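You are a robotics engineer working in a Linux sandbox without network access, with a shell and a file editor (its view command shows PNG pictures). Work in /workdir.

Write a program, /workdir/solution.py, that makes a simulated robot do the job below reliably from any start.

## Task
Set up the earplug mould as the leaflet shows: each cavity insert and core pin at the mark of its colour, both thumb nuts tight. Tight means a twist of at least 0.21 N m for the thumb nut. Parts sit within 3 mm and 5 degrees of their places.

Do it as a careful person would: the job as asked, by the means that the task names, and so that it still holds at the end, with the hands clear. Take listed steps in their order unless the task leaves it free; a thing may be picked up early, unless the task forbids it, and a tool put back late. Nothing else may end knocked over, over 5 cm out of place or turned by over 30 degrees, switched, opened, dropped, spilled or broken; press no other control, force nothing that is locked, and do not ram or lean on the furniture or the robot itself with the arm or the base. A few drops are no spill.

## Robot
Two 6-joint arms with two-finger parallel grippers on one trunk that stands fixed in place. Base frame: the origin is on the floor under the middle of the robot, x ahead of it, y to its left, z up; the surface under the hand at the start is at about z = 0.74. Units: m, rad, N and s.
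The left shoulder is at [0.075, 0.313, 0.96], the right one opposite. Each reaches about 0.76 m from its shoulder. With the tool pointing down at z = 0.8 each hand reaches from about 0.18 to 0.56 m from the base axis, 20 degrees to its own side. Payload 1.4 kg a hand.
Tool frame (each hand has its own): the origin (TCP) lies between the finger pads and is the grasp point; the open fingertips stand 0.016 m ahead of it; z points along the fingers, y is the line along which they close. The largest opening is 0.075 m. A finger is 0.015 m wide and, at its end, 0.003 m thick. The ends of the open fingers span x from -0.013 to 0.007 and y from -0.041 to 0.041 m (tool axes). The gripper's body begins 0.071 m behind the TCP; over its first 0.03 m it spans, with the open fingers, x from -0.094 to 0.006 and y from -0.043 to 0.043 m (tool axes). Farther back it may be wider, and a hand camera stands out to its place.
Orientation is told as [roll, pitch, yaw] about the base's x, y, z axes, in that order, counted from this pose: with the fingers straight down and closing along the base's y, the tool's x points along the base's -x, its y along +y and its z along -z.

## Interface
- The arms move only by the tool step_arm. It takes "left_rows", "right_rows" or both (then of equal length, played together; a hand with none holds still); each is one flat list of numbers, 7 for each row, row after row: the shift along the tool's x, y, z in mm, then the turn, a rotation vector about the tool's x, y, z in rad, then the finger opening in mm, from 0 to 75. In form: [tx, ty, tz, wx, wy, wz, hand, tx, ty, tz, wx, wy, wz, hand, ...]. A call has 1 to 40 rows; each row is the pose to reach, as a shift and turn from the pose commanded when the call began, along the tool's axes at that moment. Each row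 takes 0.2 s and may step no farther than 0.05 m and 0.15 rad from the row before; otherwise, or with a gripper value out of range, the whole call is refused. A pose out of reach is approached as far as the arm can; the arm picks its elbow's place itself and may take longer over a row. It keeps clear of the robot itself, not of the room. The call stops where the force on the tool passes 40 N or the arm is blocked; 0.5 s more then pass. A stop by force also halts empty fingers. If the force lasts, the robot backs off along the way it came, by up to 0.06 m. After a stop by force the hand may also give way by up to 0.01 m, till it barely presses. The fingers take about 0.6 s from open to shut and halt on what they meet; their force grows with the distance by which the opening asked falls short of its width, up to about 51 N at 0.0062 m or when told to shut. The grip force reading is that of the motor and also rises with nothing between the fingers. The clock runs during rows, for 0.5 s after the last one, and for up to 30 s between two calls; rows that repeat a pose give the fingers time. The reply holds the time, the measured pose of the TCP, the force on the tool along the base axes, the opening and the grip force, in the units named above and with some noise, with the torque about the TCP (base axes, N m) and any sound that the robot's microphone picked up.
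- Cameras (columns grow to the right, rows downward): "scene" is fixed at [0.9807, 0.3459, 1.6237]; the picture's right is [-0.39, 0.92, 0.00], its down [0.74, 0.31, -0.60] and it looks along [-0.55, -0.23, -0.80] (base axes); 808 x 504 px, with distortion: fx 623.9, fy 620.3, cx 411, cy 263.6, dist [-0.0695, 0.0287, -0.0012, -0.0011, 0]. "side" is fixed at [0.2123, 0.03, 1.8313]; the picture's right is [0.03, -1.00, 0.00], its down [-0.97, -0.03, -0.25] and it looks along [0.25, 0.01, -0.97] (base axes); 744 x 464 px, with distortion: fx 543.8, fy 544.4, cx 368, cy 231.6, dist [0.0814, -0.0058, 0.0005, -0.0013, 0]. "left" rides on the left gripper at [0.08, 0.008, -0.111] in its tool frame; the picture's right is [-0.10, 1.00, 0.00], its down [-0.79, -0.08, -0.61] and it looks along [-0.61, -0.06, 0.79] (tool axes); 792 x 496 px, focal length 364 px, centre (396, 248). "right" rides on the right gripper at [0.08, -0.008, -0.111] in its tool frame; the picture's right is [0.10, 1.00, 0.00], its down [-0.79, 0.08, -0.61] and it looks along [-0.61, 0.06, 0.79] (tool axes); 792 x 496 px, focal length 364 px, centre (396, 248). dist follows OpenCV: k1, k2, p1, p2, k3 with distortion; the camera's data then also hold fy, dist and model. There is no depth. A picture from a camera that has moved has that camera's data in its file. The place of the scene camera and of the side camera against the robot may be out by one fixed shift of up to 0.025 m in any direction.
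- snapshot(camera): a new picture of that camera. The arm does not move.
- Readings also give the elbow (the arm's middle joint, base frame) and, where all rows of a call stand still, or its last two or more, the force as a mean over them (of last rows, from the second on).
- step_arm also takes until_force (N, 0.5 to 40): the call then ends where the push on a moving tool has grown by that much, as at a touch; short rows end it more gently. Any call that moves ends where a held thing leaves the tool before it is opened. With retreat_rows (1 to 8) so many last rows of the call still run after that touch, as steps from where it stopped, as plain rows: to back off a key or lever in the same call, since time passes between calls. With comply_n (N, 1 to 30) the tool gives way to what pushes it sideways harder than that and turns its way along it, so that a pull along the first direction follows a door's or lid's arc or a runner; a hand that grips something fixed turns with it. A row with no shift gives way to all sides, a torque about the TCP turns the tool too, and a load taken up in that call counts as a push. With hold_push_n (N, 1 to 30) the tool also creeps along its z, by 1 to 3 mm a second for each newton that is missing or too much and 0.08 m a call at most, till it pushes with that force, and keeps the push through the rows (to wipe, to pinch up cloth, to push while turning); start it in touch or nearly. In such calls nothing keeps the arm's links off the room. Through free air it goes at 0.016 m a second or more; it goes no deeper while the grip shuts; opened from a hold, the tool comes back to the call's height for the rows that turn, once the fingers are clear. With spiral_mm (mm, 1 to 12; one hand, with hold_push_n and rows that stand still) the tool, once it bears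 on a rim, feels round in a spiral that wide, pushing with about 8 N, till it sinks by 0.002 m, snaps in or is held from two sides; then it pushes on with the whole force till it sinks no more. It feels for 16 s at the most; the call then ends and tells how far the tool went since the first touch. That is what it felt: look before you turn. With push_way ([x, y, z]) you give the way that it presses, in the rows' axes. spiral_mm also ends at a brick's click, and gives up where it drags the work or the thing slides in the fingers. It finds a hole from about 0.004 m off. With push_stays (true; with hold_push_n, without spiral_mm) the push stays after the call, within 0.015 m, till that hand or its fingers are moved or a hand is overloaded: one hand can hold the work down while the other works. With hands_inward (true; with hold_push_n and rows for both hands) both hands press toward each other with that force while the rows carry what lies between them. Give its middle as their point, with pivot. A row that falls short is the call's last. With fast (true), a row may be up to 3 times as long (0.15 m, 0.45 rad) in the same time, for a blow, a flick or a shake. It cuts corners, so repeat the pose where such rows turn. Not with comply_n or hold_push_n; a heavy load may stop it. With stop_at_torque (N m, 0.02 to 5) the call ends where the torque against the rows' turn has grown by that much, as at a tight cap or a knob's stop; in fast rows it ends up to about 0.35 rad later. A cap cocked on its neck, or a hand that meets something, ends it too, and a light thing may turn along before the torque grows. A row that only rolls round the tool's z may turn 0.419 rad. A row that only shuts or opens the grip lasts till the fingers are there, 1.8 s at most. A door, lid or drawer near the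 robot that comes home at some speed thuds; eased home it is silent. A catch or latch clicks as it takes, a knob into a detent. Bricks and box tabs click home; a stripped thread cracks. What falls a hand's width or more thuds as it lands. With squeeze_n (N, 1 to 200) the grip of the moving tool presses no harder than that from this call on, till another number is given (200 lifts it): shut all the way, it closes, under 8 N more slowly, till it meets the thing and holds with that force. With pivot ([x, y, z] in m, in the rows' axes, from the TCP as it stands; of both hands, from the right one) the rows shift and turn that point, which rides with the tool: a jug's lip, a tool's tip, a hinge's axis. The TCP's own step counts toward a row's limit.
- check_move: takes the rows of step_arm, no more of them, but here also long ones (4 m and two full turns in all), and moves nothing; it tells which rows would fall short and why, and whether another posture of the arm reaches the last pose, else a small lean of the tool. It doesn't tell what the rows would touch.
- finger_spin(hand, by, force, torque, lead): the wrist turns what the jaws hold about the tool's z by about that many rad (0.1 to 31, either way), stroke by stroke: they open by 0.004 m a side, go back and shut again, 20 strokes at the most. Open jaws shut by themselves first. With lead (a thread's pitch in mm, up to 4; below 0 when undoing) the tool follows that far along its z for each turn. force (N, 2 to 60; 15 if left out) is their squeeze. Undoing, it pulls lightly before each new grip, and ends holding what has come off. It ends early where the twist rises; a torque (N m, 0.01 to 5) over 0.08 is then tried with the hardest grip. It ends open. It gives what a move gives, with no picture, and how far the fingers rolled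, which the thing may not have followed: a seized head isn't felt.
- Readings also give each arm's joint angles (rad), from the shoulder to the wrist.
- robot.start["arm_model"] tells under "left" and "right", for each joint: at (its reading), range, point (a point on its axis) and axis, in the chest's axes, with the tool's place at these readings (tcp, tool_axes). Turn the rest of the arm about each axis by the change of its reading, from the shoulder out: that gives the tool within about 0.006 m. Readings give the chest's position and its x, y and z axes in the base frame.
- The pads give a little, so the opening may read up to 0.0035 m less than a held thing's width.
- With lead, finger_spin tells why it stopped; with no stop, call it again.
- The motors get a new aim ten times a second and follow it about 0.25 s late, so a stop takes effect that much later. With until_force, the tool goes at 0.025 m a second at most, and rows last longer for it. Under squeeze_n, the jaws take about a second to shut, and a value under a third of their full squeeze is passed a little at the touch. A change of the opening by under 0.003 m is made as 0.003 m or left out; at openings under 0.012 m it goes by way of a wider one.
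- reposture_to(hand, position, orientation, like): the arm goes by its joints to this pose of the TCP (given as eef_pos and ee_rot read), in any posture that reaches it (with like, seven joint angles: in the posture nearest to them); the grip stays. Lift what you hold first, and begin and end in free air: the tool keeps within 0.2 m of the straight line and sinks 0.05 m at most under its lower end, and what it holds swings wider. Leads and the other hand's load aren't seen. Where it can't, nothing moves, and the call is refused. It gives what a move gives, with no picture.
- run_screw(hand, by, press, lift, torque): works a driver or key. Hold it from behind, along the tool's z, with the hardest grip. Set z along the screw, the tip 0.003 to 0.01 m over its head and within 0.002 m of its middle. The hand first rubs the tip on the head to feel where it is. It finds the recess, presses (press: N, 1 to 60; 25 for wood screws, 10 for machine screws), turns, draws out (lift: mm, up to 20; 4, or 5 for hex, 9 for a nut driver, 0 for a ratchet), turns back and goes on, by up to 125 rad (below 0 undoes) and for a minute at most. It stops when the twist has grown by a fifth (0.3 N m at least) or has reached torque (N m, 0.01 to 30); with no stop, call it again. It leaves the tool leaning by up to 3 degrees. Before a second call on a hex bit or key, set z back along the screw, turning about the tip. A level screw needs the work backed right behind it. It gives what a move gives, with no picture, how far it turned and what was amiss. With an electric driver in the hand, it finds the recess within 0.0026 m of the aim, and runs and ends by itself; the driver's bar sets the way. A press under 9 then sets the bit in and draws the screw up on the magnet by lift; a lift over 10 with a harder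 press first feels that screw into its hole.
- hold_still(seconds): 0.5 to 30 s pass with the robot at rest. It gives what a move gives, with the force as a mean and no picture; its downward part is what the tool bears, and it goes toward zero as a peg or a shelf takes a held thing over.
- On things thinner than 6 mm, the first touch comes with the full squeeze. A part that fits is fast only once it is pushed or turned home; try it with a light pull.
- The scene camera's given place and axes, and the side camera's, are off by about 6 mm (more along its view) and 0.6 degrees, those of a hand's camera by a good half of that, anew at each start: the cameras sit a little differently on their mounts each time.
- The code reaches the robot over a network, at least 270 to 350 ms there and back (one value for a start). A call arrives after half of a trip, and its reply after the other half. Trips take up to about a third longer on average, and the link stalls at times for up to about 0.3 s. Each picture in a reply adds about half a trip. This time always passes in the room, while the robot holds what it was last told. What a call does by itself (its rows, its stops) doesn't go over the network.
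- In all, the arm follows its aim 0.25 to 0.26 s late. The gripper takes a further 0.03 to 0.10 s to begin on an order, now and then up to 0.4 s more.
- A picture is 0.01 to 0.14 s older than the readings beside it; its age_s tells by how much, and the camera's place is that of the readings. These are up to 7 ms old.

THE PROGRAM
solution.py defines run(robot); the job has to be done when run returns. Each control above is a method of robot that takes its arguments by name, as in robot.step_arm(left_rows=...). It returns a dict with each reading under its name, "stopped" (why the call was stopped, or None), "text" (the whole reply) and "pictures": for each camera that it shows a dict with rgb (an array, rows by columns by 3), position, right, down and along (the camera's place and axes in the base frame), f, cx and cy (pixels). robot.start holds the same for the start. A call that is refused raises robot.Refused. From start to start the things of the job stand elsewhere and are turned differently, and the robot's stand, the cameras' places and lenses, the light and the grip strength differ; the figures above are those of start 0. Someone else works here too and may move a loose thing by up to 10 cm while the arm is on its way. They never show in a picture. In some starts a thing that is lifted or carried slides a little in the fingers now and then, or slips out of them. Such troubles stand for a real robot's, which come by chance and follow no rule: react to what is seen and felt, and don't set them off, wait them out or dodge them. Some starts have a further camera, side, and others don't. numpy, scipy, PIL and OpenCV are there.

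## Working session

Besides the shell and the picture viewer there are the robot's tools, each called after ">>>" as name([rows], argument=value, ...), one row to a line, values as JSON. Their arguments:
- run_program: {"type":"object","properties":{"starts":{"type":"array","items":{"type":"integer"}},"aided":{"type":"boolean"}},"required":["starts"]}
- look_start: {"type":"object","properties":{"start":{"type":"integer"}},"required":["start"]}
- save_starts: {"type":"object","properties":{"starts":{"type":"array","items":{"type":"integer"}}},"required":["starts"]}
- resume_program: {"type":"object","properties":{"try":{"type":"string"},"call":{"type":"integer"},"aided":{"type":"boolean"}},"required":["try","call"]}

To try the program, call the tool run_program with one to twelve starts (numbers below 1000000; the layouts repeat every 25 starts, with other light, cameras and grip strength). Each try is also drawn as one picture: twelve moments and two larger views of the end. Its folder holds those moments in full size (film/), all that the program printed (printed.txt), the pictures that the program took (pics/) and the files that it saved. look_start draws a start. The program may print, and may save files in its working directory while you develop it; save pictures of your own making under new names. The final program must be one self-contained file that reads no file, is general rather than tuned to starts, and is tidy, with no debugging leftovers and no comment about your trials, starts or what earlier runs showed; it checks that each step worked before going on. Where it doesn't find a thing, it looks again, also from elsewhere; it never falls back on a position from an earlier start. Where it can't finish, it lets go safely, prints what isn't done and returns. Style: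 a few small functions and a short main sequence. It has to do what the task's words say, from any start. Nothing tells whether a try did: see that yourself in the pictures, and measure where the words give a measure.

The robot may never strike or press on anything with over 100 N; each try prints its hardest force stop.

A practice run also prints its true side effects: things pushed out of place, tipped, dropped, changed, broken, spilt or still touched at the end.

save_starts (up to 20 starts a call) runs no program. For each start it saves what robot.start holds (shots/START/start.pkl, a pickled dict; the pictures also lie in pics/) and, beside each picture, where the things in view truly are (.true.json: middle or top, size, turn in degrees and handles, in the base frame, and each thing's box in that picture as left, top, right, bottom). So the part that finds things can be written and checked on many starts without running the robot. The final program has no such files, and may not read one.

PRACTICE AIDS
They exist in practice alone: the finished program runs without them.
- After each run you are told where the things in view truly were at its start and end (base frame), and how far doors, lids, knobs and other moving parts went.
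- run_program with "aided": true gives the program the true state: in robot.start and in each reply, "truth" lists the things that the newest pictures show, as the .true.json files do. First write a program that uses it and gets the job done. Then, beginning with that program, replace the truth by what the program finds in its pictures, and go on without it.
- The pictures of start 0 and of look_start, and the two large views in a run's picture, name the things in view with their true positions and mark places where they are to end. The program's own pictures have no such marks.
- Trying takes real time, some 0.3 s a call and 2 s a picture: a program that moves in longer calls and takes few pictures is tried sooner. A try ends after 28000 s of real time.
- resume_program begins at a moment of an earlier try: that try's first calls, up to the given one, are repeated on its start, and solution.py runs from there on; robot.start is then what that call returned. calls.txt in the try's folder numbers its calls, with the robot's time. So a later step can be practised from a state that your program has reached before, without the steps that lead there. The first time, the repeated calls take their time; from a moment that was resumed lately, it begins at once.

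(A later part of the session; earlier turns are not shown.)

```bash
cd /workdir && cat src/a_*.py src/b_*.py
```

```text
import copy
import itertools
from contextlib import suppress
from functools import partial

import cv2
import numpy as np
from scipy.optimize import least_squares
from scipy.spatial.transform import Rotation

MM = 0.001
DEG = np.pi / 180
X, Y, Z = np.eye(3)
DOWN = np.diag([-1.0, 1.0, -1.0])
inv = np.linalg.inv
norm = np.linalg.norm


# ---------------------------------------------------------------- geometry

def rot(vector):
    return cv2.Rodrigues(np.array(vector, float))[0]


def rotvec(R):
    return Rotation.from_matrix(R).as_rotvec()


def pose(R=np.eye(3), p=(0, 0, 0)):
    T = np.eye(4)
    T[:3, :3], T[:3, 3] = R, p
    return T


def apply(T, points):
    return np.asarray(points) @ T[:3, :3].T + T[:3, 3]


def nudged(T, step):
    """T shifted by step[:3] and turned about its own origin by step[3:]."""
    return pose(rot(step[3:]) @ T[:3, :3], T[:3, 3] + step[:3])


def shifted(T, shift):
    return pose(T[:3, :3], T[:3, 3] + shift)


def offset(T, origin):
    """The step that nudges origin to T."""
    return np.r_[T[:3, 3] - origin[:3, 3], rotvec(T[:3, :3] @ origin[:3, :3].T)]


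def unit(vector):
    return vector / np.maximum(norm(vector, axis=-1, keepdims=True), 1e-12)


def heading(vector):
    return np.arctan2(vector[1], vector[0])


def level(yaw):
    return np.array([np.cos(yaw), np.sin(yaw), 0.0])


def wrap(angle):
    return (angle + np.pi) % (2 * np.pi) - np.pi


def angle_between(a, b):
    return np.arctan2(norm(np.cross(a, b)), np.dot(a, b))


def swing(a, b):
    """The shortest turn that takes direction a to direction b."""
    return rot(unit(np.cross(a, b) + 1e-9 * Y) * angle_between(a, b))


def facing(yaw, lean=0.0, roll=0.0):
    """Tool axes: fingers down, leant forward by lean, the whole turned by yaw."""
    return rot(yaw * Z) @ rot(-lean * Y) @ rot(roll * X) @ DOWN


# ---------------------------------------------------------------- shapes of the things

TABLE = 0.74
COLOURS = ("green", "blue", "red", "purple")
HUES = {"red": (-16, 10), "orange": (10, 29), "brass": (29, 66), "green": (100, 160),
        "blue": (200, 242), "purple": (250, 300)}
ROW = dict(zip(COLOURS, np.array([-48, -16, 16, 48]) * MM))


def line(a, b, count):
    """Edge points as rows of place and direction; the inside lies to their left."""
    a, b = np.array(a, float), np.array(b, float)
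    t = np.linspace(0, 1, count + 2)[1:-1, None]
    return np.c_[(a + t * (b - a)) * MM, np.tile(unit(b - a), (count, 1))]


def rectangle(x, y, width, depth, counts, z=0.0):
    corners = [(x + i * width / 2, y + j * depth / 2, z) for i, j in ((-1, -1), (1, -1), (1, 1), (-1, 1))]
    return np.vstack([line(corners[i], corners[(i + 1) % 4], counts[i % 2]) for i in range(4)])


def circle(x, y, radius, count, z=0.0):
    a = np.arange(count) * 2 * np.pi / count
    return np.c_[np.c_[x + radius * np.cos(a), y + radius * np.sin(a), z + 0 * a] * MM, -np.sin(a), np.cos(a), 0 * a]


def turned(profile, x=0.0, y=0.0, count=48):
    """Points on a round body, from its (height, radius) profile."""
    return np.vstack([circle(x, y, radius, count, z)[:, :3] for z, radius in profile])


def box(low, high):
    return np.array(list(itertools.product(*zip(low, high)))) * MM


class Plate:
    """A flat part with four colour marks; its origin is the middle of its top face."""

    def __init__(self, name, size, mark_y, mark_depth, holes):
        self.name, self.width, self.posts = name, size[1] * MM, []
        self.body = box((-size[0] / 2, -size[1] / 2, -size[2]), (size[0] / 2, size[1] / 2, 0))
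        self.marks = {c: np.array([ROW[c], mark_y * MM, 0]) for c in COLOURS}
        self.groups = [(c, rectangle(ROW[c] / MM, mark_y, 24, mark_depth, (8, 5), 0.25)) for c in COLOURS]
        self.groups += [("hole", circle(x, y, r, 24 if r > 8 else 14)) for x, y, r in holes]
        self.groups += [("rim", rectangle(0, 0, size[0], size[1], (24, 8)))]

    def bearing(self, x, y, top, radius, rings=()):
        """This plate with an upright cylinder on it, whose top shows rings of these radii."""
        plate = copy.copy(self)
        plate.posts = self.posts + [np.array([x, y, top, radius]) * MM]
        plate.groups = self.groups + [("edge", circle(x, y, r, 24 if r > 8 else 14, top)) for r in rings]
        return plate

    def sunk(self, depth):
        return self

    def edges(self, eye):
        """The edges that no post hides from eye, with their kinds."""
        edges = np.vstack([points for _, points in self.groups])
        kinds = np.array([kind for kind, points in self.groups for _ in points])
        for *centre, top, radius in self.posts:
            rise = top - edges[:, 2:3]
            run = (eye[:2] - edges[:, :2]) * rise / np.maximum(eye[2] - edges[:, 2:3], MM)
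            share = np.sum((centre - edges[:, :2]) * run, axis=1) / (np.sum(run ** 2, axis=1) + 1e-12)
            nearest = edges[:, :2] + run * np.clip(share, 0, 1)[:, None]
            free = (rise[:, 0] < 0.5 * MM) | (norm(nearest - centre, axis=1) > radius + MM)
            edges, kinds = edges[free], kinds[free]
        return edges, kinds


TIP = 0.016
STUDS = [np.array([x, 4, 0]) * MM for x in (-88, 88)]
LID_SEAT = np.array([0, 4, 26]) * MM
BOLSTER = Plate("bolster", (210, 68, 26), -25, 14, [(ROW[c] / MM, -2, 12.25) for c in COLOURS])
LID = Plate("lid", (200, 56, 10), -21.5, 9,
            [(ROW[c] / MM, -6, 4.25) for c in COLOURS] + [(0, 17, 4.25), (-88, 0, 5.25), (88, 0, 5.25)])
SEATED_LID = LID
for stud_x in (-88, 88):
    BOLSTER = BOLSTER.bearing(stud_x, 4, 40.2, 5, [3.1]).bearing(stud_x, 4, 16.1, 10.2, [10.2])
    SEATED_LID = SEATED_LID.bearing(stud_x, 0, 14.2, 4, [3.1])

# A finger in tool axes, with y counted outward from its pad: its outline and its bulk.
FINGER_OUTLINE = [((-22.5, 0, -5), (-5.2, 0, 15.6), 14), ((-5.2, 0, 15.6), (3.5, 0, 15.7), 8),
                  ((5, 3.6, 16), (8, 6.1, -12), 16)]
FINGER_BULK = [np.array([(-5, 0, 16), (4, 0, 16), (5, 3.6, 16), (8, 6.1, -12), (8, 0, -12), (-28, 0, -12)]) * MM,
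               np.array([(8, 6.1, -12), (8, 0, -12), (-28, 0, -12), (-60, 0, -60), (13, 0, -60), (13, 32, -60)]) * MM]


class Round:
    """A round part; its origin is the middle of its foot and its z runs up its axis.

    In mm: profile lists (height, radius) from the foot up, and from the height tint on it is coloured;
    bore is the radius of the hole in its top, and pinch the height at which the fingers take it.
    A part that cannot stand by itself comes in a holder that is sleeve deep.
    """

    def __init__(self, name, colour, profile, pinch, bore=0.0, tint=0.0, sleeve=0.0):
        self.name, self.colour, self.profile = name, colour, np.array(profile, float)
        self.height, self.width = profile[-1][0] * MM, 2 * self.profile[:, 1].max() * MM
        self.pinch, self.sleeve, self.tint, self.floor = Z * pinch * MM, sleeve * MM, (tint - 0.1) * MM, -1
        self.body = turned(profile, count=16)
        self.patch = turned([(z, r) for z, r in profile if z >= tint])
        self.top_rings = [r for r in (profile[-1][1], bore) if r]
        slopes = np.arctan2(*np.diff(self.profile, axis=0).T)
        rings = [*self.profile[np.r_[True, np.abs(np.diff(slopes)) > 0.7, True]]]
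        rings += [(profile[-1][0], bore)] * int(bore > 0)
        self.rings = np.vstack([circle(0, 0, r, int(12 + 2 * r), z) for z, r in rings])

    @property
    def middle(self):
        return self.patch.mean(axis=0)

    def sunk(self, depth):
        """This part with its foot out of sight in a hole."""
        part = copy.copy(self)
        part.floor, part.patch = depth, np.maximum(self.patch, [-1, -1, depth])
        return part

    def loose(self, T):
        """This part as it shows when it waits at pose T."""
        return self.sunk(self.sleeve) if self.sleeve and T[2, 2] > 0.9 else self

    def edges(self, eye):
        """The rings and flanks that can be seen from eye, with their kinds."""
        edges = [self.rings]
        for (z0, r0), (z1, r1) in zip(self.profile, self.profile[1:]):
            if z1 - z0 > 3:
                reach = (r0 + (r1 - r0) / (z1 - z0) * (eye[2] / MM - z0)) * MM / norm(eye[:2])
                for side in (-1, 1) * int(abs(reach) < 1):
                    out = level(heading(eye) + side * np.arccos(reach))
                    edges.append(line(out * r0 + Z * z0, out * r1 + Z * z1, int((z1 - z0) / 2)))
        edges = np.vstack(edges)
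        rays = edges[:, None, :3] / MM + unit(eye - edges[:, None, :3]) * np.geomspace(0.6, 45, 25)[:, None]
        radius = np.interp(rays[..., 2], *self.profile.T, left=0, right=0)
        free = np.all(norm(rays[..., :2], axis=2) > radius - 0.05, axis=1) & (edges[:, 2] > self.floor)
        return edges[free], np.where(edges[free, 2] > self.tint, "edge", "rim")


INSERTS = {c: Round(c + " insert", c, [(0, 10), (2, 12), (27.3, 12), (28, 11.45)], pinch=21, bore=bore)
           for c, bore in zip(COLOURS, (4.85, 5.45, 6.1, 6.7))}
PIN = [(0, 1), (2.2, 2.15), (13, 2.15), (13, 3.95), (22, 3.95), (22, 8), (34, 8), (36, 6.8)]
PINS = {c: Round(c + " pin", c, PIN, pinch=29.5, tint=22, sleeve=21.5) for c in COLOURS}
NUT = Round("thumb nut", "brass", [(0, 9.45), (5.1, 9.45), (5.1, 13.6), (15.7, 13.25)], pinch=11.5, bore=4.45)
NOZZLE = Round("nozzle", "orange", [(0, 2.85), (1.6, 3.8), (8.8, 3.8), (8.8, 6.8), (16.8, 9.9), (29, 10)],
               pinch=22, sleeve=9.5)
# The ways in which a round part may rest: upright, upside down, leaning or lying.
STANCES = [np.eye(3), rot(np.pi * Y)] + [rot(yaw * DEG * Z) @ rot(tilt * DEG * Y)
                                         for tilt in (17, 52, 72, 90) for yaw in range(0, 360, 30)]
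```

```bash
cd /workdir && cat src/c_*.py
```

```text
# ---------------------------------------------------------------- pictures

class Picture:
    """A white-balanced picture of a hand camera, with the camera's pose."""

    def __init__(self, data, camera):
        rgb = data["rgb"].astype(np.float32)
        grey = rgb.mean(axis=2)
        bright = (grey > np.median(grey)) & (rgb.max(axis=2) < 250)
        self.rgb = rgb / np.median(rgb[bright], axis=0)
        self.hsv = cv2.cvtColor(cv2.GaussianBlur(self.rgb, (0, 0), 0.7), cv2.COLOR_RGB2HSV)
        self.f, self.centre = data["f"], np.array([data["cx"], data["cy"]]) - 0.5
        self.camera, self.masks = camera, {}
        self.hidden = np.zeros(grey.shape, np.uint8)

    def mask(self, colour):
        if colour not in self.masks:
            hue, saturation, value = cv2.split(self.hsv)
            low, high = HUES[colour]
            least = 0.42 if colour in ("brass", "orange") else 0.25
            inside = ((hue - low) % 360 < high - low) & (saturation > least) & (saturation * value > 0.035)
            self.masks[colour] = inside.astype(np.float32)
        return self.masks[colour]

    def blobs(self, colour, least=12):
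        """The pixels of each patch of a colour."""
        mask = cv2.morphologyEx(self.mask(colour).astype(np.uint8), cv2.MORPH_OPEN, np.ones((2, 2)))
        count, labels, stats, _ = cv2.connectedComponentsWithStats(mask)
        return [np.argwhere(labels[y:y + h, x:x + w] == i)[:, ::-1] + [x - 0.5, y - 0.5]
                for i, (x, y, w, h, area) in enumerate(stats) if i and area >= least]

    def project(self, points):
        q = (points - self.camera[:3, 3]) @ self.camera[:3, :3]
        return self.f * q[..., :2] / np.maximum(q[..., 2:], 0.01) + self.centre

    def ray(self, pixel):
        return unit(self.camera[:3, :3] @ np.r_[(pixel - self.centre) / self.f, 1])

    def on_level(self, pixel, z):
        ray = self.ray(pixel)
        return self.camera[:3, 3] + ray * (z - self.camera[2, 3]) / min(ray[2], -0.05)

    def covered(self, solids):
        """What the hand and these convex solids hide."""
        hidden = self.hidden.copy()
        for solid in solids:
            hull = cv2.convexHull(np.round(self.project(solid)).astype(np.int32))
            cv2.fillConvexPoly(hidden, hull, 1)
            cv2.polylines(hidden, [hull], True, 1, 4)
        return hidden

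    def hide(self, solids):
        self.hidden = self.covered(solids)

    def without(self, solids):
        """This picture with some solids hidden."""
        picture = copy.copy(self)
        picture.hide(solids)
        return picture

    def shows(self, pixels, hidden):
        size = np.array(hidden.shape[::-1])
        inside = np.all((pixels > 3) & (pixels < size - 4), axis=-1)
        cells = np.clip(np.round(pixels).astype(int), 0, size - 1)
        return inside & (hidden[cells[..., 1], cells[..., 0]] == 0)

    def find_edges(self, pixels, outward, kinds, reach):
        """How far outward each expected edge truly lies, and whether it was found."""
        steps = np.arange(-reach - 2, reach + 2.1, 0.5)
        grid = pixels[:, None] + steps[:, None] * outward[:, None]
        along = (outward[:, ::-1] * [1, -1])[:, None]

        def scan(image):
            return sum(cv2.remap(image, (grid + k * along).astype(np.float32), None, cv2.INTER_LINEAR,
                                 borderMode=cv2.BORDER_REPLICATE) for k in (-0.8, 0, 0.8)) / 3

        colour = scan(self.rgb)
        change = colour[:, 5:-3] - colour[:, 3:-5]
        strength = norm(change, axis=2)
        score = strength / np.sqrt(norm(colour[:, 4:-4], axis=2) + 0.1)
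        for kind in set(kinds):
            rows = kinds == kind
            if kind in HUES:
                inside = scan(self.mask(kind))[rows]
                score[rows] *= np.clip(inside[:, :-8] - inside[:, 8:], 0, 1) ** 2
            elif kind == "hole":
                score[rows] *= change[rows].sum(axis=2) > 0
        score[:, 1:-1] *= (strength[:, 1:-1] >= strength[:, :-2]) & (strength[:, 1:-1] >= strength[:, 2:])
        score *= 1 - 0.5 * (steps[4:-4] / reach) ** 2
        best = score[:, 1:-1].argmax(axis=1) + 1
        rows = np.arange(len(best))
        a, b, c = (strength[rows, best + k] for k in (-1, 0, 1))
        peak = np.clip((a - c) / np.minimum(a - 2 * b + c, -1e-9), -1, 1)
        return steps[4:-4][best] + 0.25 * peak, score[rows, best] > 0.025


class Fit:
    """A thing's pose, moved from a guess until its edges lie on those of a picture.

    edges(T) gives the edge points and their kinds at pose T; trust is the information
    matrix of the guess, and sharpness that of the picture alone.
    """

    def __init__(self, picture, guess, trust, edges, hidden, reaches=(8, 5, 3, 2, 2), start=None):
        self.T = guess if start is None else start
        for reach in reaches:
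            points, directions, self.kinds = edges(self.T)
            pixels = picture.project(points)
            outward = unit(picture.project(points + 1e-4 * directions) - pixels)[:, ::-1] * [-1, 1]
            self.visible = picture.shows(pixels, hidden)
            shift, found = picture.find_edges(pixels, outward, self.kinds, reach)
            used = (found & self.visible) * np.where(self.kinds == "rim", 0.3, 1.0)
            self.seen = pixels + shift[:, None] * outward
            own = apply(inv(self.T), points)
            for width in (reach / 2, reach / 4, reach / 5):
                points = apply(self.T, own)
                pixels = picture.project(points)
                miss = np.sum((self.seen - pixels) * outward, axis=1)
                slope = np.stack([np.sum((picture.project(points + 1e-5 * e) - pixels) * outward, axis=1)
                                  for e in np.eye(3)], axis=1) / 1e-5
                J = np.c_[slope, np.cross(points - self.T[:3, 3], slope)]
                weighted = J.T * used / (1 + (miss / width) ** 2) / 0.7 ** 2
                self.sharpness = weighted @ J
                pull = weighted @ miss - trust @ offset(self.T, guess)
                self.T = nudged(self.T, np.linalg.solve(self.sharpness + trust, pull))
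        self.miss = np.where(found & self.visible, miss, 9)
        self.agrees = np.abs(self.miss) < 0.9
        self.trust = inv(inv(trust + self.sharpness / 4) + inv(trusted(0.6 * MM, 0.4 * DEG)))

    def share(self, kinds=None):
        """The share of the visible edge points that the picture bears out."""
        rows = self.kinds != "rim" if kinds is None else np.isin(self.kinds, kinds)
        return self.agrees[rows].sum() / max(self.visible[rows].sum(), 8)


def trusted(shift, turn, R=np.eye(3)):
    """The information matrix of a pose known to these spreads (m and rad) along and about the axes R."""
    axes = np.kron(np.eye(2), R)
    return axes @ np.diag(np.r_[np.ones(3) * shift, np.ones(3) * turn] ** -2.0) @ axes.T


def fit_edges(picture, thing, guess, trust, reaches=(8, 5, 3, 2, 2), start=None):
    """Fit a plate or a round part by its edges."""
    def edges(T):
        rows, kinds = thing.edges(apply(inv(T), picture.camera[:3, 3]))
        return apply(T, rows[:, :3]), rows[:, 3:] @ T[:3, :3].T, kinds

    return Fit(picture, guess, trust, edges, picture.hidden, reaches, start)


def on_bench(point):
    return 0.1 < point[0] < 0.69 and abs(point[1]) < 0.7 and -0.025 < point[2] - TABLE < 0.09


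def plate_guesses(picture, plate, z):
    """Level poses at which a plate's marks would lie on patches of their colours."""
    spots = {c: [picture.on_level(b.mean(axis=0), z) for b in picture.blobs(c)] for c in COLOURS}
    guesses = []
    for first, second in itertools.combinations(COLOURS, 2):
        for a, b in itertools.product(spots[first], spots[second]):
            scale = norm(b - a) / (ROW[second] - ROW[first])
            if 0.75 < scale < 1.3 and on_bench(a):
                expected = {c: a + unit(b - a) * scale * (ROW[c] - ROW[first]) for c in COLOURS}
                votes = sum(any(norm(s - expected[c]) < 6 * MM for s in spots[c]) for c in COLOURS)
                R = rot(heading(b - a) * Z)
                eye = picture.camera[:3, 3]
                guesses.append((votes, pose(R, eye + (a - eye) / scale - R @ plate.marks[first])))
    distinct = []
    for _, T in sorted(guesses, key=lambda g: -g[0]):
        if all(norm(T[:3, 3] - other[:3, 3]) > 12 * MM for other in distinct):
            distinct.append(T)
    return [T @ pose(p=-Y * aside * MM) for aside in (0, 8, 16, 24) for T in distinct[:5]]


def find_plate(picture, plate, z, expected=None):
    """The best fit of a plate in the picture, or None; it lies no farther than a hand's length from expected."""
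    trust, best = trusted(0.02, 4 * DEG), None
    guesses = plate_guesses(picture, plate, z)
    if expected is not None:
        guesses = [T for T in [expected] + guesses if norm(offset(T, expected)[:2]) < 0.16]
    for guess in guesses:
        fit = fit_edges(picture, plate, guess, trust)
        fit = fit_edges(picture, plate, fit.T, trust, (3, 2, 2))
        sound = (fit.share(COLOURS) > 0.68 and fit.share(["hole", "edge"]) > 0.55 and fit.agrees.sum() > 60
                 and abs(fit.T[2, 3] - z) < 0.045 and angle_between(fit.T[:3, 2], Z) < 14 * DEG)
        if sound and (best is None or fit.agrees.sum() > best.agrees.sum()):
            best = fit
        if best and best.share() > 0.8:
            break
    return best


def finger_solids(gap):
    return [(bulk + Y * gap / 2) * [1, side, 1] for bulk in FINGER_BULK for side in (-1, 1)]


def fit_fingers(picture, tool, gap):
    """Where the fingers truly are before the camera."""
    outline = np.vstack([line(*edge) for edge in FINGER_OUTLINE]) + np.r_[Y * gap / 2, 0, 0, 0]
    both = np.vstack([outline * [1, 1, 1, -1, -1, -1], outline * [1, -1, 1, 1, -1, 1]])

    def edges(T):
        return apply(T, both[:, :3]), both[:, 3:] @ T[:3, :3].T, np.full(len(both), "hole")

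    return Fit(picture, tool, trusted(5 * MM, 1e-4), edges, np.zeros_like(picture.hidden), (24, 16, 10, 5, 3, 2))


def fit_patch(picture, part, guess, trust, reaches=(8, 5, 3)):
    """A rough fit of a round part by the outline of its colour."""
    def edges(T):
        points = apply(T, part.patch)
        pixels = picture.project(points)
        ring = cv2.convexHull(pixels.astype(np.float32), clockwise=True, returnPoints=False)[:, 0]
        ring = np.r_[ring, ring[0]]
        run = np.r_[0, np.cumsum(norm(np.diff(pixels[ring], axis=0), axis=1))]
        at = (np.arange(40) + 0.5) / 40 * run[-1]

        def outline(where):
            return np.stack([np.interp(where, run, points[ring, k], period=run[-1]) for k in range(3)], axis=1)

        return outline(at), unit(outline(at + 1) - outline(at - 1)), np.full(len(at), part.colour)

    return Fit(picture, guess, trust, edges, picture.hidden, reaches)


def fit_round(picture, part, guess, trust):
    return fit_edges(picture, part, guess, trust, (3, 2, 2), fit_patch(picture, part, guess, trust).T)


def overlap(picture, part, T, outline):
    """How well a part's colour at pose T covers an outline, from 0 to 1."""
    hull = cv2.convexHull(picture.project(apply(T, part.patch)).astype(np.float32))
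    common = cv2.intersectConvexConvex(outline, hull)[0]
    return common / (cv2.contourArea(outline) + cv2.contourArea(hull) - common)


def resting(picture, part, outline, R, z):
    """The pose, turned by R and resting at height z, that puts a part's colour behind an outline."""
    T = pose(R, Z * (z - (part.body @ R.T)[:, 2].min()))
    middle = apply(T, part.middle)
    centre = (outline[:, 0].min(axis=0) + outline[:, 0].max(axis=0)) / 2
    return shifted(T, picture.on_level(centre, middle[2]) - middle)


def by_sight(picture, T, depth, turn):
    """The trust in a pose that is known along the line of sight to within depth, and less well across it."""
    return trusted([3 * MM, 3 * MM, depth], turn, swing(Z, unit(T[:3, 3] - picture.camera[:3, 3])))


def fit_resting(picture, part, outline, T):
    """A round part's pose from a rough guess, and how well the picture bears it out, from 0 to 1."""
    shown, turn = part.loose(T), 0.3 * DEG if abs(T[2, 2]) > 0.99 else 7 * DEG
    for _ in range(2):
        fit = fit_round(picture, shown, T, trusted(np.array([8, 8, 3]) * MM, turn))
        T = fit.T
    sound = fit.share() > 0.62 and overlap(picture, shown, T, outline) > 0.65
    return T, sound * (fit.share() + fit.share(["edge", "rim"])) / 2


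def find_rounds(picture, part, likely, levels):
    """The pose of each such part in the picture that rests on one of the levels; likely is its expected stance."""
    found = []
    for blob in picture.blobs(part.colour, 60):
        if not picture.shows(blob, picture.hidden).all():
            continue
        outline = cv2.convexHull(blob.astype(np.float32))
        fits = []
        for stances, count, credit in ([likely], 2, 0.1), (STANCES, 10, 0.0):
            guesses = [resting(picture, part.loose(R), outline, R, z) for R in stances for z in levels]
            guesses = [(overlap(picture, part.loose(T), T, outline), T) for T in guesses if on_bench(T[:3, 3])]
            for cover, guess in sorted(guesses, key=lambda guess: -guess[0])[:count]:
                if cover > 0.55 and all(score < 1 for _, score in fits):
                    T, score = fit_resting(picture, part, outline, guess)
                    fits.append((T, score + credit))
        T, score = max(fits, key=lambda fit: fit[1], default=(None, 0))
        log("   blob", len(blob), round(score, 2), T is not None and np.r_[T[:3, 3] * 1000, T[:3, 2]])
        if score > 0.72:
            found.append(T)
    return found
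```

```bash
cd /workdir && cat src/d_*.py src/e_*.py
```

```text
# ---------------------------------------------------------------- arms

JOINTS = [0, 1, 3, 4, 5, 6]
STIFFNESS = np.array([80, 80, 80, 10, 10, 10.0])  # N m per rad
PLAY = np.array([3.2, 1.0, 0.7, 0.7, 1.8, 0.8]) * 1e-3
LAG = np.array([[-12, -29, -21, -14, -16, -14], [12, 21, 15, 14, 16, 14]]) * 1e-3  # friction, down and up
MARGIN = np.array([0.1, 0.1, 0.3, 0.08, 0.2, 0.08])
WRIST = np.array([0, 0, 0, 1, 1, 1])
OPEN = 0.075
CLEAR = 0.865
JOINT_PACE = np.array([0.07, 0.08, 0.08, 0.12, 0.12, 0.13])
ROW_WEIGHT = np.array([1, 1, 1, 0.2, 0.2, 0.2])
# How the arm differs from its model: joint offsets, joint sag, the tool's shift and turn, and the height.
ERRORS = np.r_[np.zeros(6), 0, 0.03, 0, 0.1, 0.1, 0, np.zeros(7)]
DOUBT = np.r_[0.01, 0.02, 0.02, 0.04, 0.03, 0.05, 0, 0.02, 0.04, 0.1, 0.1, 0, [1.5 * MM] * 3, [0.4 * DEG] * 3, 4 * MM]


class Arm:
    """One arm: its kinematics as the camera corrects them, and moves that allow for friction."""

    def __init__(self, robot, side):
        self.robot, self.side, self.sign = robot, side, 1 if side == "left" else -1
        model, chest = robot.start["arm_model"][side], np.array(robot.start["chest position"])
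        self.zero = np.array(model["at"])[JOINTS]
        self.low, self.high = np.array(model["range"])[JOINTS].T
        self.points = np.array(model["point"])[JOINTS] + chest
        self.axes = unit(np.array(model["axis"])[JOINTS])
        axes = Rotation.from_matrix(np.array(model["tool_axes"]).T).as_matrix()
        self.tool = pose(axes, model["tcp"] + chest)
        self.errors, self.sights = ERRORS.copy(), []
        self.held, self.grasp, self.watched = None, None, None
        self.q, self.gap, self.lag, self.load = self.zero.copy(), OPEN, LAG.copy(), 0.0
        self.take(robot.start)
        self.command = self.chain(self.zero)[0]
        self.mount = inv(self.command) @ camera_pose(robot.start["pictures"][side])

    def chain(self, q):
        """The tool's pose by the nominal model, with each joint's point and axis."""
        T, points, axes = np.eye(4), [], []
        for point, axis, turn in zip(self.points, self.axes, q - self.zero):
            points.append(apply(T, point))
            axes.append(T[:3, :3] @ axis)
            R = rot(axis * turn)
            T = T @ pose(R, point - R @ point)
        return T @ self.tool, np.array(points), np.array(axes)

    def jacobian(self, q, at=None):
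        T, points, axes = self.chain(q)
        return np.c_[np.cross(axes, (T[:3, 3] if at is None else at) - points), axes].T

    def levers(self, q):
        return -self.jacobian(q, apply(self.chain(q)[0], (-0.044, 0, -0.11)))[2]

    def place(self, q):
        """The tool's true pose at these joint angles."""
        e = self.errors
        T = self.chain(q + e[:6] + e[6:12] * self.levers(q))[0] @ pose(rot(e[15:18]), e[12:15])
        return shifted(T, e[18] * Z)

    @property
    def T(self):
        return self.place(self.q)

    def solve(self, T, q=None, loose=False):
        """Joint angles that put the tool at T, or None; loose gives up the turn for the place."""
        low, high = self.low + MARGIN, self.high - MARGIN
        if q is None:
            q = self.zero * [0, 1, 1, 1, 1, 0]
            q[0] = self.axes[0, 2] * heading(T[:3, 3] - self.points[0])
        weight = ROW_WEIGHT ** (2 if loose else 1)
        for _ in range(25):
            miss = offset(T, self.place(q)) * weight
            if norm(miss) < 5e-5:
                return q
            J = self.jacobian(q) * weight[:, None]
            step = np.linalg.solve(J.T @ J + 2e-5 * np.eye(6), J.T @ miss)
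            J[:, (q <= low) & (step < 0) | (q >= high) & (step > 0)] = 0
            step = np.linalg.solve(J.T @ J + 2e-5 * np.eye(6), J.T @ miss)
            q = np.clip(q + step / max(1, np.abs(step).max() / 0.5), low, high)
            if np.abs(step).max() < 1e-5:
                break
        return q if loose else None

    def reaches(self, T, rise=0.0):
        """Whether the tool can be at T, and higher by rise, with the hand clear of the robot's base."""
        hand = apply(T, [self.mount[:3, 3], (-0.094, 0, -0.085), (0, 0, 0)])
        if np.any((hand[:, 0] < 0.205) & (hand[:, 2] < 0.9)):
            return False
        q = self.solve(T)
        return q is not None and self.solve(shifted(T, Z * rise), q) is not None

    def take(self, reply):
        """Take over the readings of a reply."""
        self.reply = reply
        q = np.array(reply[self.side + "_joint angles"])[JOINTS]
        read = pose(Rotation.from_euler("xyz", reply[self.side + "_ee_rot"]).as_matrix() @ DOWN,
                    reply[self.side + "_eef_pos"])
        weight = np.array([4, 4, 4, 1, 1, 1]) / 4e-4
        J = self.jacobian(q) * weight[:, None]
        q += np.linalg.solve(J.T @ J + np.eye(6) / 5e-4 ** 2, J.T @ (offset(read, self.chain(q)[0]) * weight))
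        self.q = np.clip(self.q, q - PLAY, q + PLAY)
        self.opening = reply[self.side + "_finger_gap"]

    def send(self, aims):
        """Play rows of joint aims."""
        poses = [self.command]
        for aim in aims:
            T = self.chain(np.clip(aim, self.low + 0.01, self.high - 0.01))[0]
            last, step = poses[-1], offset(T, poses[-1])
            count = int(max(norm(step[:3]) / 0.045, norm(step[3:]) / 0.14)) + 1
            poses += [nudged(last, step * (i + 1) / count) for i in range(count)]
        for first in range(1, len(poses), 40):
            part = poses[first:first + 40]
            rows = [inv(self.command) @ T for T in part]
            flat = [float(v) for D in rows for v in (*D[:3, 3] / MM, *rotvec(D[:3, :3]), self.gap / MM)]
            self.take(self.robot.step_arm(**{self.side + "_rows": flat}))
            self.command = part[-1]
            trouble = self.reply["stopped"]
            if trouble:
                self.command = self.chain(self.q)[0]
            elif "out of reach" in self.reply["text"]:
                trouble = "fell short"
            elif self.has_lost():
                trouble = "lost its load"
            if trouble:
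                log("STOP", trouble, self.opening, self.T[:3, 3], [k + str(v) for k, v in self.reply.items() if "reach" in k or "sound" in k])
                raise Mishap(f"the {self.side} arm {trouble}")

    def has_lost(self):
        return self.held is not None and self.opening < self.held.width - 7 * MM

    def recover(self):
        """After a mishap: ease off, open unless a part is carried, rise, and set a command that is known exactly."""
        with suppress(Mishap):
            self.relax()
        if self.held is None or self.has_lost():
            self.held, self.load = None, 0.0
            self.grip(max(self.gap, min(self.opening + 0.008, OPEN)))
        with suppress(Mishap):
            self.follow(self.climb(self.q, CLEAR), free=False)
        command = self.chain(np.clip(self.q, self.low + MARGIN, self.high - MARGIN))[0]
        turn = Rotation.from_matrix(command[:3, :3] @ DOWN).as_euler("xyz")
        with suppress(self.robot.Refused):
            self.take(self.robot.reposture_to(hand=self.side, position=command[:3, 3].tolist(),
                                              orientation=turn.tolist(), like=self.reply[self.side + "_joint angles"]))
            self.command = command

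    def aims(self, path, force=(0, 0, 0), twist=0.0):
        """The aims that draw the joints along a path against friction, with a force and a twist to spare."""
        wrench = np.r_[force + self.load * Z, twist * Z]
        aims, at, way = [], self.q.copy(), np.zeros(6)
        for q in path:
            moves = np.abs(q - at) > 1.5e-3
            way, at = np.where(moves, np.sign(q - at), way), np.where(moves, q, at)
            lag = np.where(way > 0, self.lag[1], np.where(way < 0, self.lag[0], self.lag.mean(axis=0)))
            aims.append(q + lag + self.jacobian(q).T @ wrench / STIFFNESS)
        return aims, way

    def path(self, T, pace, start=None):
        """Joint angles along the straight way to T, pace metres to a row; None if out of reach."""
        q = self.q if start is None else start
        origin = self.place(q)
        step = offset(T, origin)
        count = int(max(norm(step[:3]), norm(step[3:]) * 0.2) / pace) + 1
        path = []
        for i in range(count):
            q = self.solve(nudged(origin, step * (i + 1) / count), q)
            if q is None:
                return None
            path.append(q)
        return path

    def follow(self, path, force=(0, 0, 0), free=True, rest=3):
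        aims, way = self.aims(path, force)
        before = self.q
        self.send(aims + aims[-1:] * rest)
        if free:
            for j in np.flatnonzero(way * (path[-1] - before) > 4e-3):
                self.lag[int(way[j] > 0), j] += 0.2 * np.clip(path[-1][j] - self.q[j], -0.008, 0.008)

    def move(self, T, pace=0.008, **options):
        path = self.path(T, pace)
        if path is None:
            raise Mishap("a pose is out of reach")
        self.follow(path, **options)

    def raised(self, q, z):
        at = self.place(q)
        return q if at[2, 3] >= z else self.solve(shifted(at, Z * (z - at[2, 3])), q, loose=True)

    def climb(self, q, floor):
        """Joint angles along the way straight up to a height."""
        return [self.raised(q, z) for z in np.arange(floor, self.place(q)[2, 3], -0.015)[::-1]] or [q]

    def travel(self, T, floor=CLEAR):
        """Go up to a clear height, across by the joints, and down to T or as near to it as the arm gets."""
        goal = self.solve(T)
        goal = self.solve(T, loose=True) if goal is None else goal
        up, down = self.climb(self.q, floor), self.climb(goal, floor)[::-1]
        count = int(np.max(np.abs(down[0] - up[-1]) / JOINT_PACE)) + 1
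        across = [self.raised(q, floor) for q in np.linspace(up[-1], down[0], count + 1)[1:]]
        self.follow(up + across + down + [goal], free=False)

    def settle(self, T, within=0.7 * MM, tries=4):
        for _ in range(tries):
            self.move(T)
            if norm(offset(T, self.T) * ROW_WEIGHT / [1, 1, 2, 4, 4, 4]) < within:
                break

    def trim(self, T, point, span=0.0):
        """Flick the wrist until the shoulder alone would lower a point of the tool to where it is at T.

        The wrist sticks and slips in finer steps than the big joints; span is the lever on which the yaw counts.
        """
        extra, last = np.zeros(6), np.zeros(6)
        for count in range(12):
            at = apply(self.T, point)
            J = self.jacobian(self.q, at)[[0, 1, 2, 5]] * [0, 1, 0, 1, 1, 1] * [[1], [1], [1], [span]]
            step = np.linalg.pinv(J) @ np.r_[apply(T, point) - at, offset(T, self.T)[5] * span] * WRIST
            miss = np.abs(step) * norm(J, axis=0)
            if norm(miss) < (0.2 + 0.03 * count) * MM:
                break
            way = np.sign(step) * (miss > 0.15 * MM)
            extra += np.where(way * last > 0, 3.5e-3, 0) - np.where(way * last < 0, 3e-3, 0)
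            last = np.where(way, way, last)
            rest = self.resting() + step * np.abs(way)
            self.send([rest + way * (0.6 * np.ptp(self.lag, axis=0) + extra + 0.4 * np.abs(step)), rest, rest])
        log("   trim", count, miss[3:] * 1000)

    def dip(self, depth):
        """Lower the tool by the shoulder alone, so that the other joints stay as they are."""
        turn = -depth / self.jacobian(self.q)[2, 1] * np.eye(6)[1]
        self.follow([self.q + turn * share for share in np.linspace(0.2, 1, 5)], free=False)

    def bear(self, T, forces):
        """Strain toward T, with one of these forces to spare in each row."""
        path = [self.solve(T, self.q, loose=True)]
        self.send([self.aims(path, force)[0][0] for force in forces])

    def grip(self, gap, squeeze=200):
        self.gap = gap
        self.take(self.robot.step_arm(**{self.side + "_rows": [0, 0, 0, 0, 0, 0, gap / MM] * 3}, squeeze_n=squeeze))

    def let_go(self, gap, rise):
        self.relax()
        self.grip(gap)
        self.held, self.load = None, 0.0
        self.move(shifted(self.T, Z * rise), 0.005)

    def look(self):
        picture = Picture(self.robot.snapshot(camera=self.side)["pictures"][self.side], self.T @ self.mount)
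        picture.hidden = picture.covered([apply(self.T, solid) for solid in finger_solids(self.opening)])
        return picture

    def find_fingers(self):
        """Correct the camera's place on the hand by the fingers in its picture."""
        fit = fit_fingers(self.look(), self.T, self.opening)
        if fit.share() > 0.8:
            self.mount = inv(fit.T) @ self.T @ self.mount
        return fit.share() > 0.8

    def resting(self):
        return self.aims([self.q])[0][0]

    def relax(self):
        """Stop pressing on whatever the tool touches."""
        self.send([self.resting()] * 3)

    def park(self):
        self.travel(pose(facing(0), (0.27, 0.4 * self.sign, 0.95)))

    def learn(self, fit, plate, z):
        """Correct the kinematics by all sights so far of plates that lie level and still; gives the plate's pose."""
        seen = inv(self.T) @ fit.T
        blur = max(1, (norm(seen[:3, 3] - self.mount[:3, 3]) / 0.22) ** 2) * (0.85 / fit.share()) ** 2
        self.sights.append((self.q, seen, z, blur, self.watched is plate))
        self.watched = plate

        def misfit(change):
            self.errors = ERRORS + change * DOUBT
            misses, before = [change], None
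            for q, seen, z, blur, same in self.sights:
                T = self.place(q) @ seen
                misses.append(np.r_[(T[2, 3] - z) / (0.8 * MM), T[:2, 2] / (0.3 * DEG)] / blur)
                if same:
                    misses.append(offset(T, before[0])[[0, 1, 5]] / [MM, MM, 0.35 * DEG] / np.hypot(blur, before[1]))
                before = T, blur
            return np.concatenate(misses)

        start = (self.errors - ERRORS) / np.maximum(DOUBT, 1e-9)
        change = least_squares(misfit, start, loss="soft_l1", f_scale=2, xtol=1e-2, max_nfev=15).x
        self.errors = ERRORS + change * DOUBT
        log("   learn", len(self.sights), round(blur, 1), misfit(change)[-6:], self.errors[:6] * 1000)
        return self.T @ seen


class Mishap(Exception):
    """A step that has gone wrong."""


def camera_pose(data):
    axes = Rotation.from_matrix(np.array([data["right"], data["down"], data["along"]]).T)
    return pose(axes.as_matrix(), data["position"])


# ---------------------------------------------------------------- the mould and the search for things

VIEWS = [(0.36, 0.25, 5), (0.43, 0.22, 20), (0.38, 0.08, 5), (0.34, 0.44, 5), (0.24, 0.25, 5), (0.24, 0.05, 5),
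         (0.43, 0.38, 20), (0.43, 0.06, 20)]
BOLSTER_TOP = TABLE + 0.026


def views(arm):
    """Pictures of the arm's side of the bench from one place after another."""
    for x, y, lean in VIEWS:
        arm.travel(first_pose(arm, np.array([x, y * arm.sign, 0.95]), [0], range(lean, 50, 5)))
        yield arm.look()


def first_pose(arm, tip, yaws, leans, rise=0.0, axis=Z):
    """The first of these ways to bring the fingertips to a point that the arm reaches with room to spare."""
    outward = level(heading(tip - arm.points[0]))
    for lean, yaw in itertools.product(leans, yaws):
        R = swing(Z, axis) @ facing(yaw, lean * DEG)
        T = pose(R, tip - R[:, 2] * TIP)
        if arm.reaches(shifted(T, 0.015 * outward), rise) and arm.reaches(T):
            return T
    raise Mishap("a place is out of reach")


def watch_plate(arm, picture, plate, z, expected=None):
    """The fit of a plate that lies level, if the picture shows it; the arm learns from the sight."""
    fit = find_plate(picture, plate, z, expected)
    if fit is None or not on_bench(fit.T[:3, 3]):
        return None
    T = arm.learn(fit, plate, z)
    picture.camera = arm.T @ arm.mount
    flat = pose(rot(heading(T[:3, 0]) * Z), [*T[:2, 3], z])
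    return fit_edges(picture, plate, flat, trusted(np.array([3, 3, 0.7]) * MM, np.array([0.2, 0.2, 2]) * DEG),
                     (3, 2, 2))


class Mould:
    """The bolster with what has been put on it; T is the pose of its uppermost plate."""

    def __init__(self):
        self.T, self.trust, self.plate, self.z = None, None, BOLSTER, BOLSTER_TOP

    def add(self, part, place):
        self.plate = self.plate.bearing(*place[:2] / MM, (place[2] + part.height) / MM, part.width / 2 / MM,
                                        part.top_rings)

    def posts(self):
        """Upright cylinders (x, y, top, radius) that cover the mould."""
        body = [(x, y, 0, 0.017) for x in np.linspace(-0.09, 0.09, 13) for y in (-0.019, 0.017)]
        return [np.r_[apply(self.T, post[:3]), post[3]] for post in body + self.plate.posts]

    def bulk(self, margin):
        """The corners of a box round the mould."""
        return apply(self.T, box((-105 - margin, -38 - margin, (TABLE - self.z) / MM), (105 + margin, 34 + margin, 16)))

    def see(self, arm, picture):
        """Find the mould in a picture."""
        fit = watch_plate(arm, picture, self.plate, self.z, self.T)
        if fit:
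            self.T, self.trust = fit.T, fit.trust
        return fit is not None

    def track(self, picture):
        """Follow the mould in a picture that shows only a little of it."""
        for reaches in (4, 3, 2, 2), (10, 6, 4, 2, 2):
            fit = fit_edges(picture, self.plate, self.T, self.trust, reaches)
            log("   track", (offset(fit.T, self.T) * U6), round(fit.share(), 2), fit.agrees.sum())
            if fit.share() > 0.5 and fit.agrees.sum() > 20:
                self.T, self.trust = fit.T, fit.trust
                return True
        return False

    def overview(self, arm):
        """Look at the whole mould from close by, and search for it if it is not there."""
        yaw = heading(self.T[:3, 3] - arm.points[0])
        for turn, height in ((0, 0.1), (0.6, 0.11), (-0.6, 0.11), (0, 0.16)):
            arm.travel(first_pose(arm, self.T[:3, 3] + Z * height, [yaw + turn, yaw], range(5, 50, 5)))
            if self.see(arm, arm.look()):
                return
        if not any(self.see(arm, picture) for picture in views(arm)):
            raise Mishap("the mould is not to be seen")


def make_way(arms, arm):
    """Park the other arm."""
    for other in arms:
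        if other is not arm and other.T[1, 3] * other.sign < 0.37:
            other.park()


def calibrate(arms, mould):
    """Learn the first arm's errors from its fingers and from the bolster, seen from several sides."""
    arm, fingers, sightings = arms[0], False, 0
    make_way(arms, arm)
    arm.sights, arm.watched = [], None
    for _ in views(arm):
        fingers = fingers or arm.find_fingers()
        if fingers and mould.see(arm, arm.look()):
            break
    else:
        raise Mishap("the bolster is not to be seen")
    for turn, back, height in ((0, 0.1, 0.15), (0.7, 0.05, 0.12), (-0.7, 0.05, 0.12), (0, 0.03, 0.1)):
        yaw = heading(mould.T[:3, 3] - arm.points[0])
        tip = mould.T[:3, 3] - back * level(yaw) + Z * height
        arm.travel(first_pose(arm, tip, [yaw + turn, yaw + turn / 2], range(5, 50, 5)))
        sightings += mould.see(arm, arm.look())
    if sightings < 3:
        raise Mishap("the bolster is hard to see")
```

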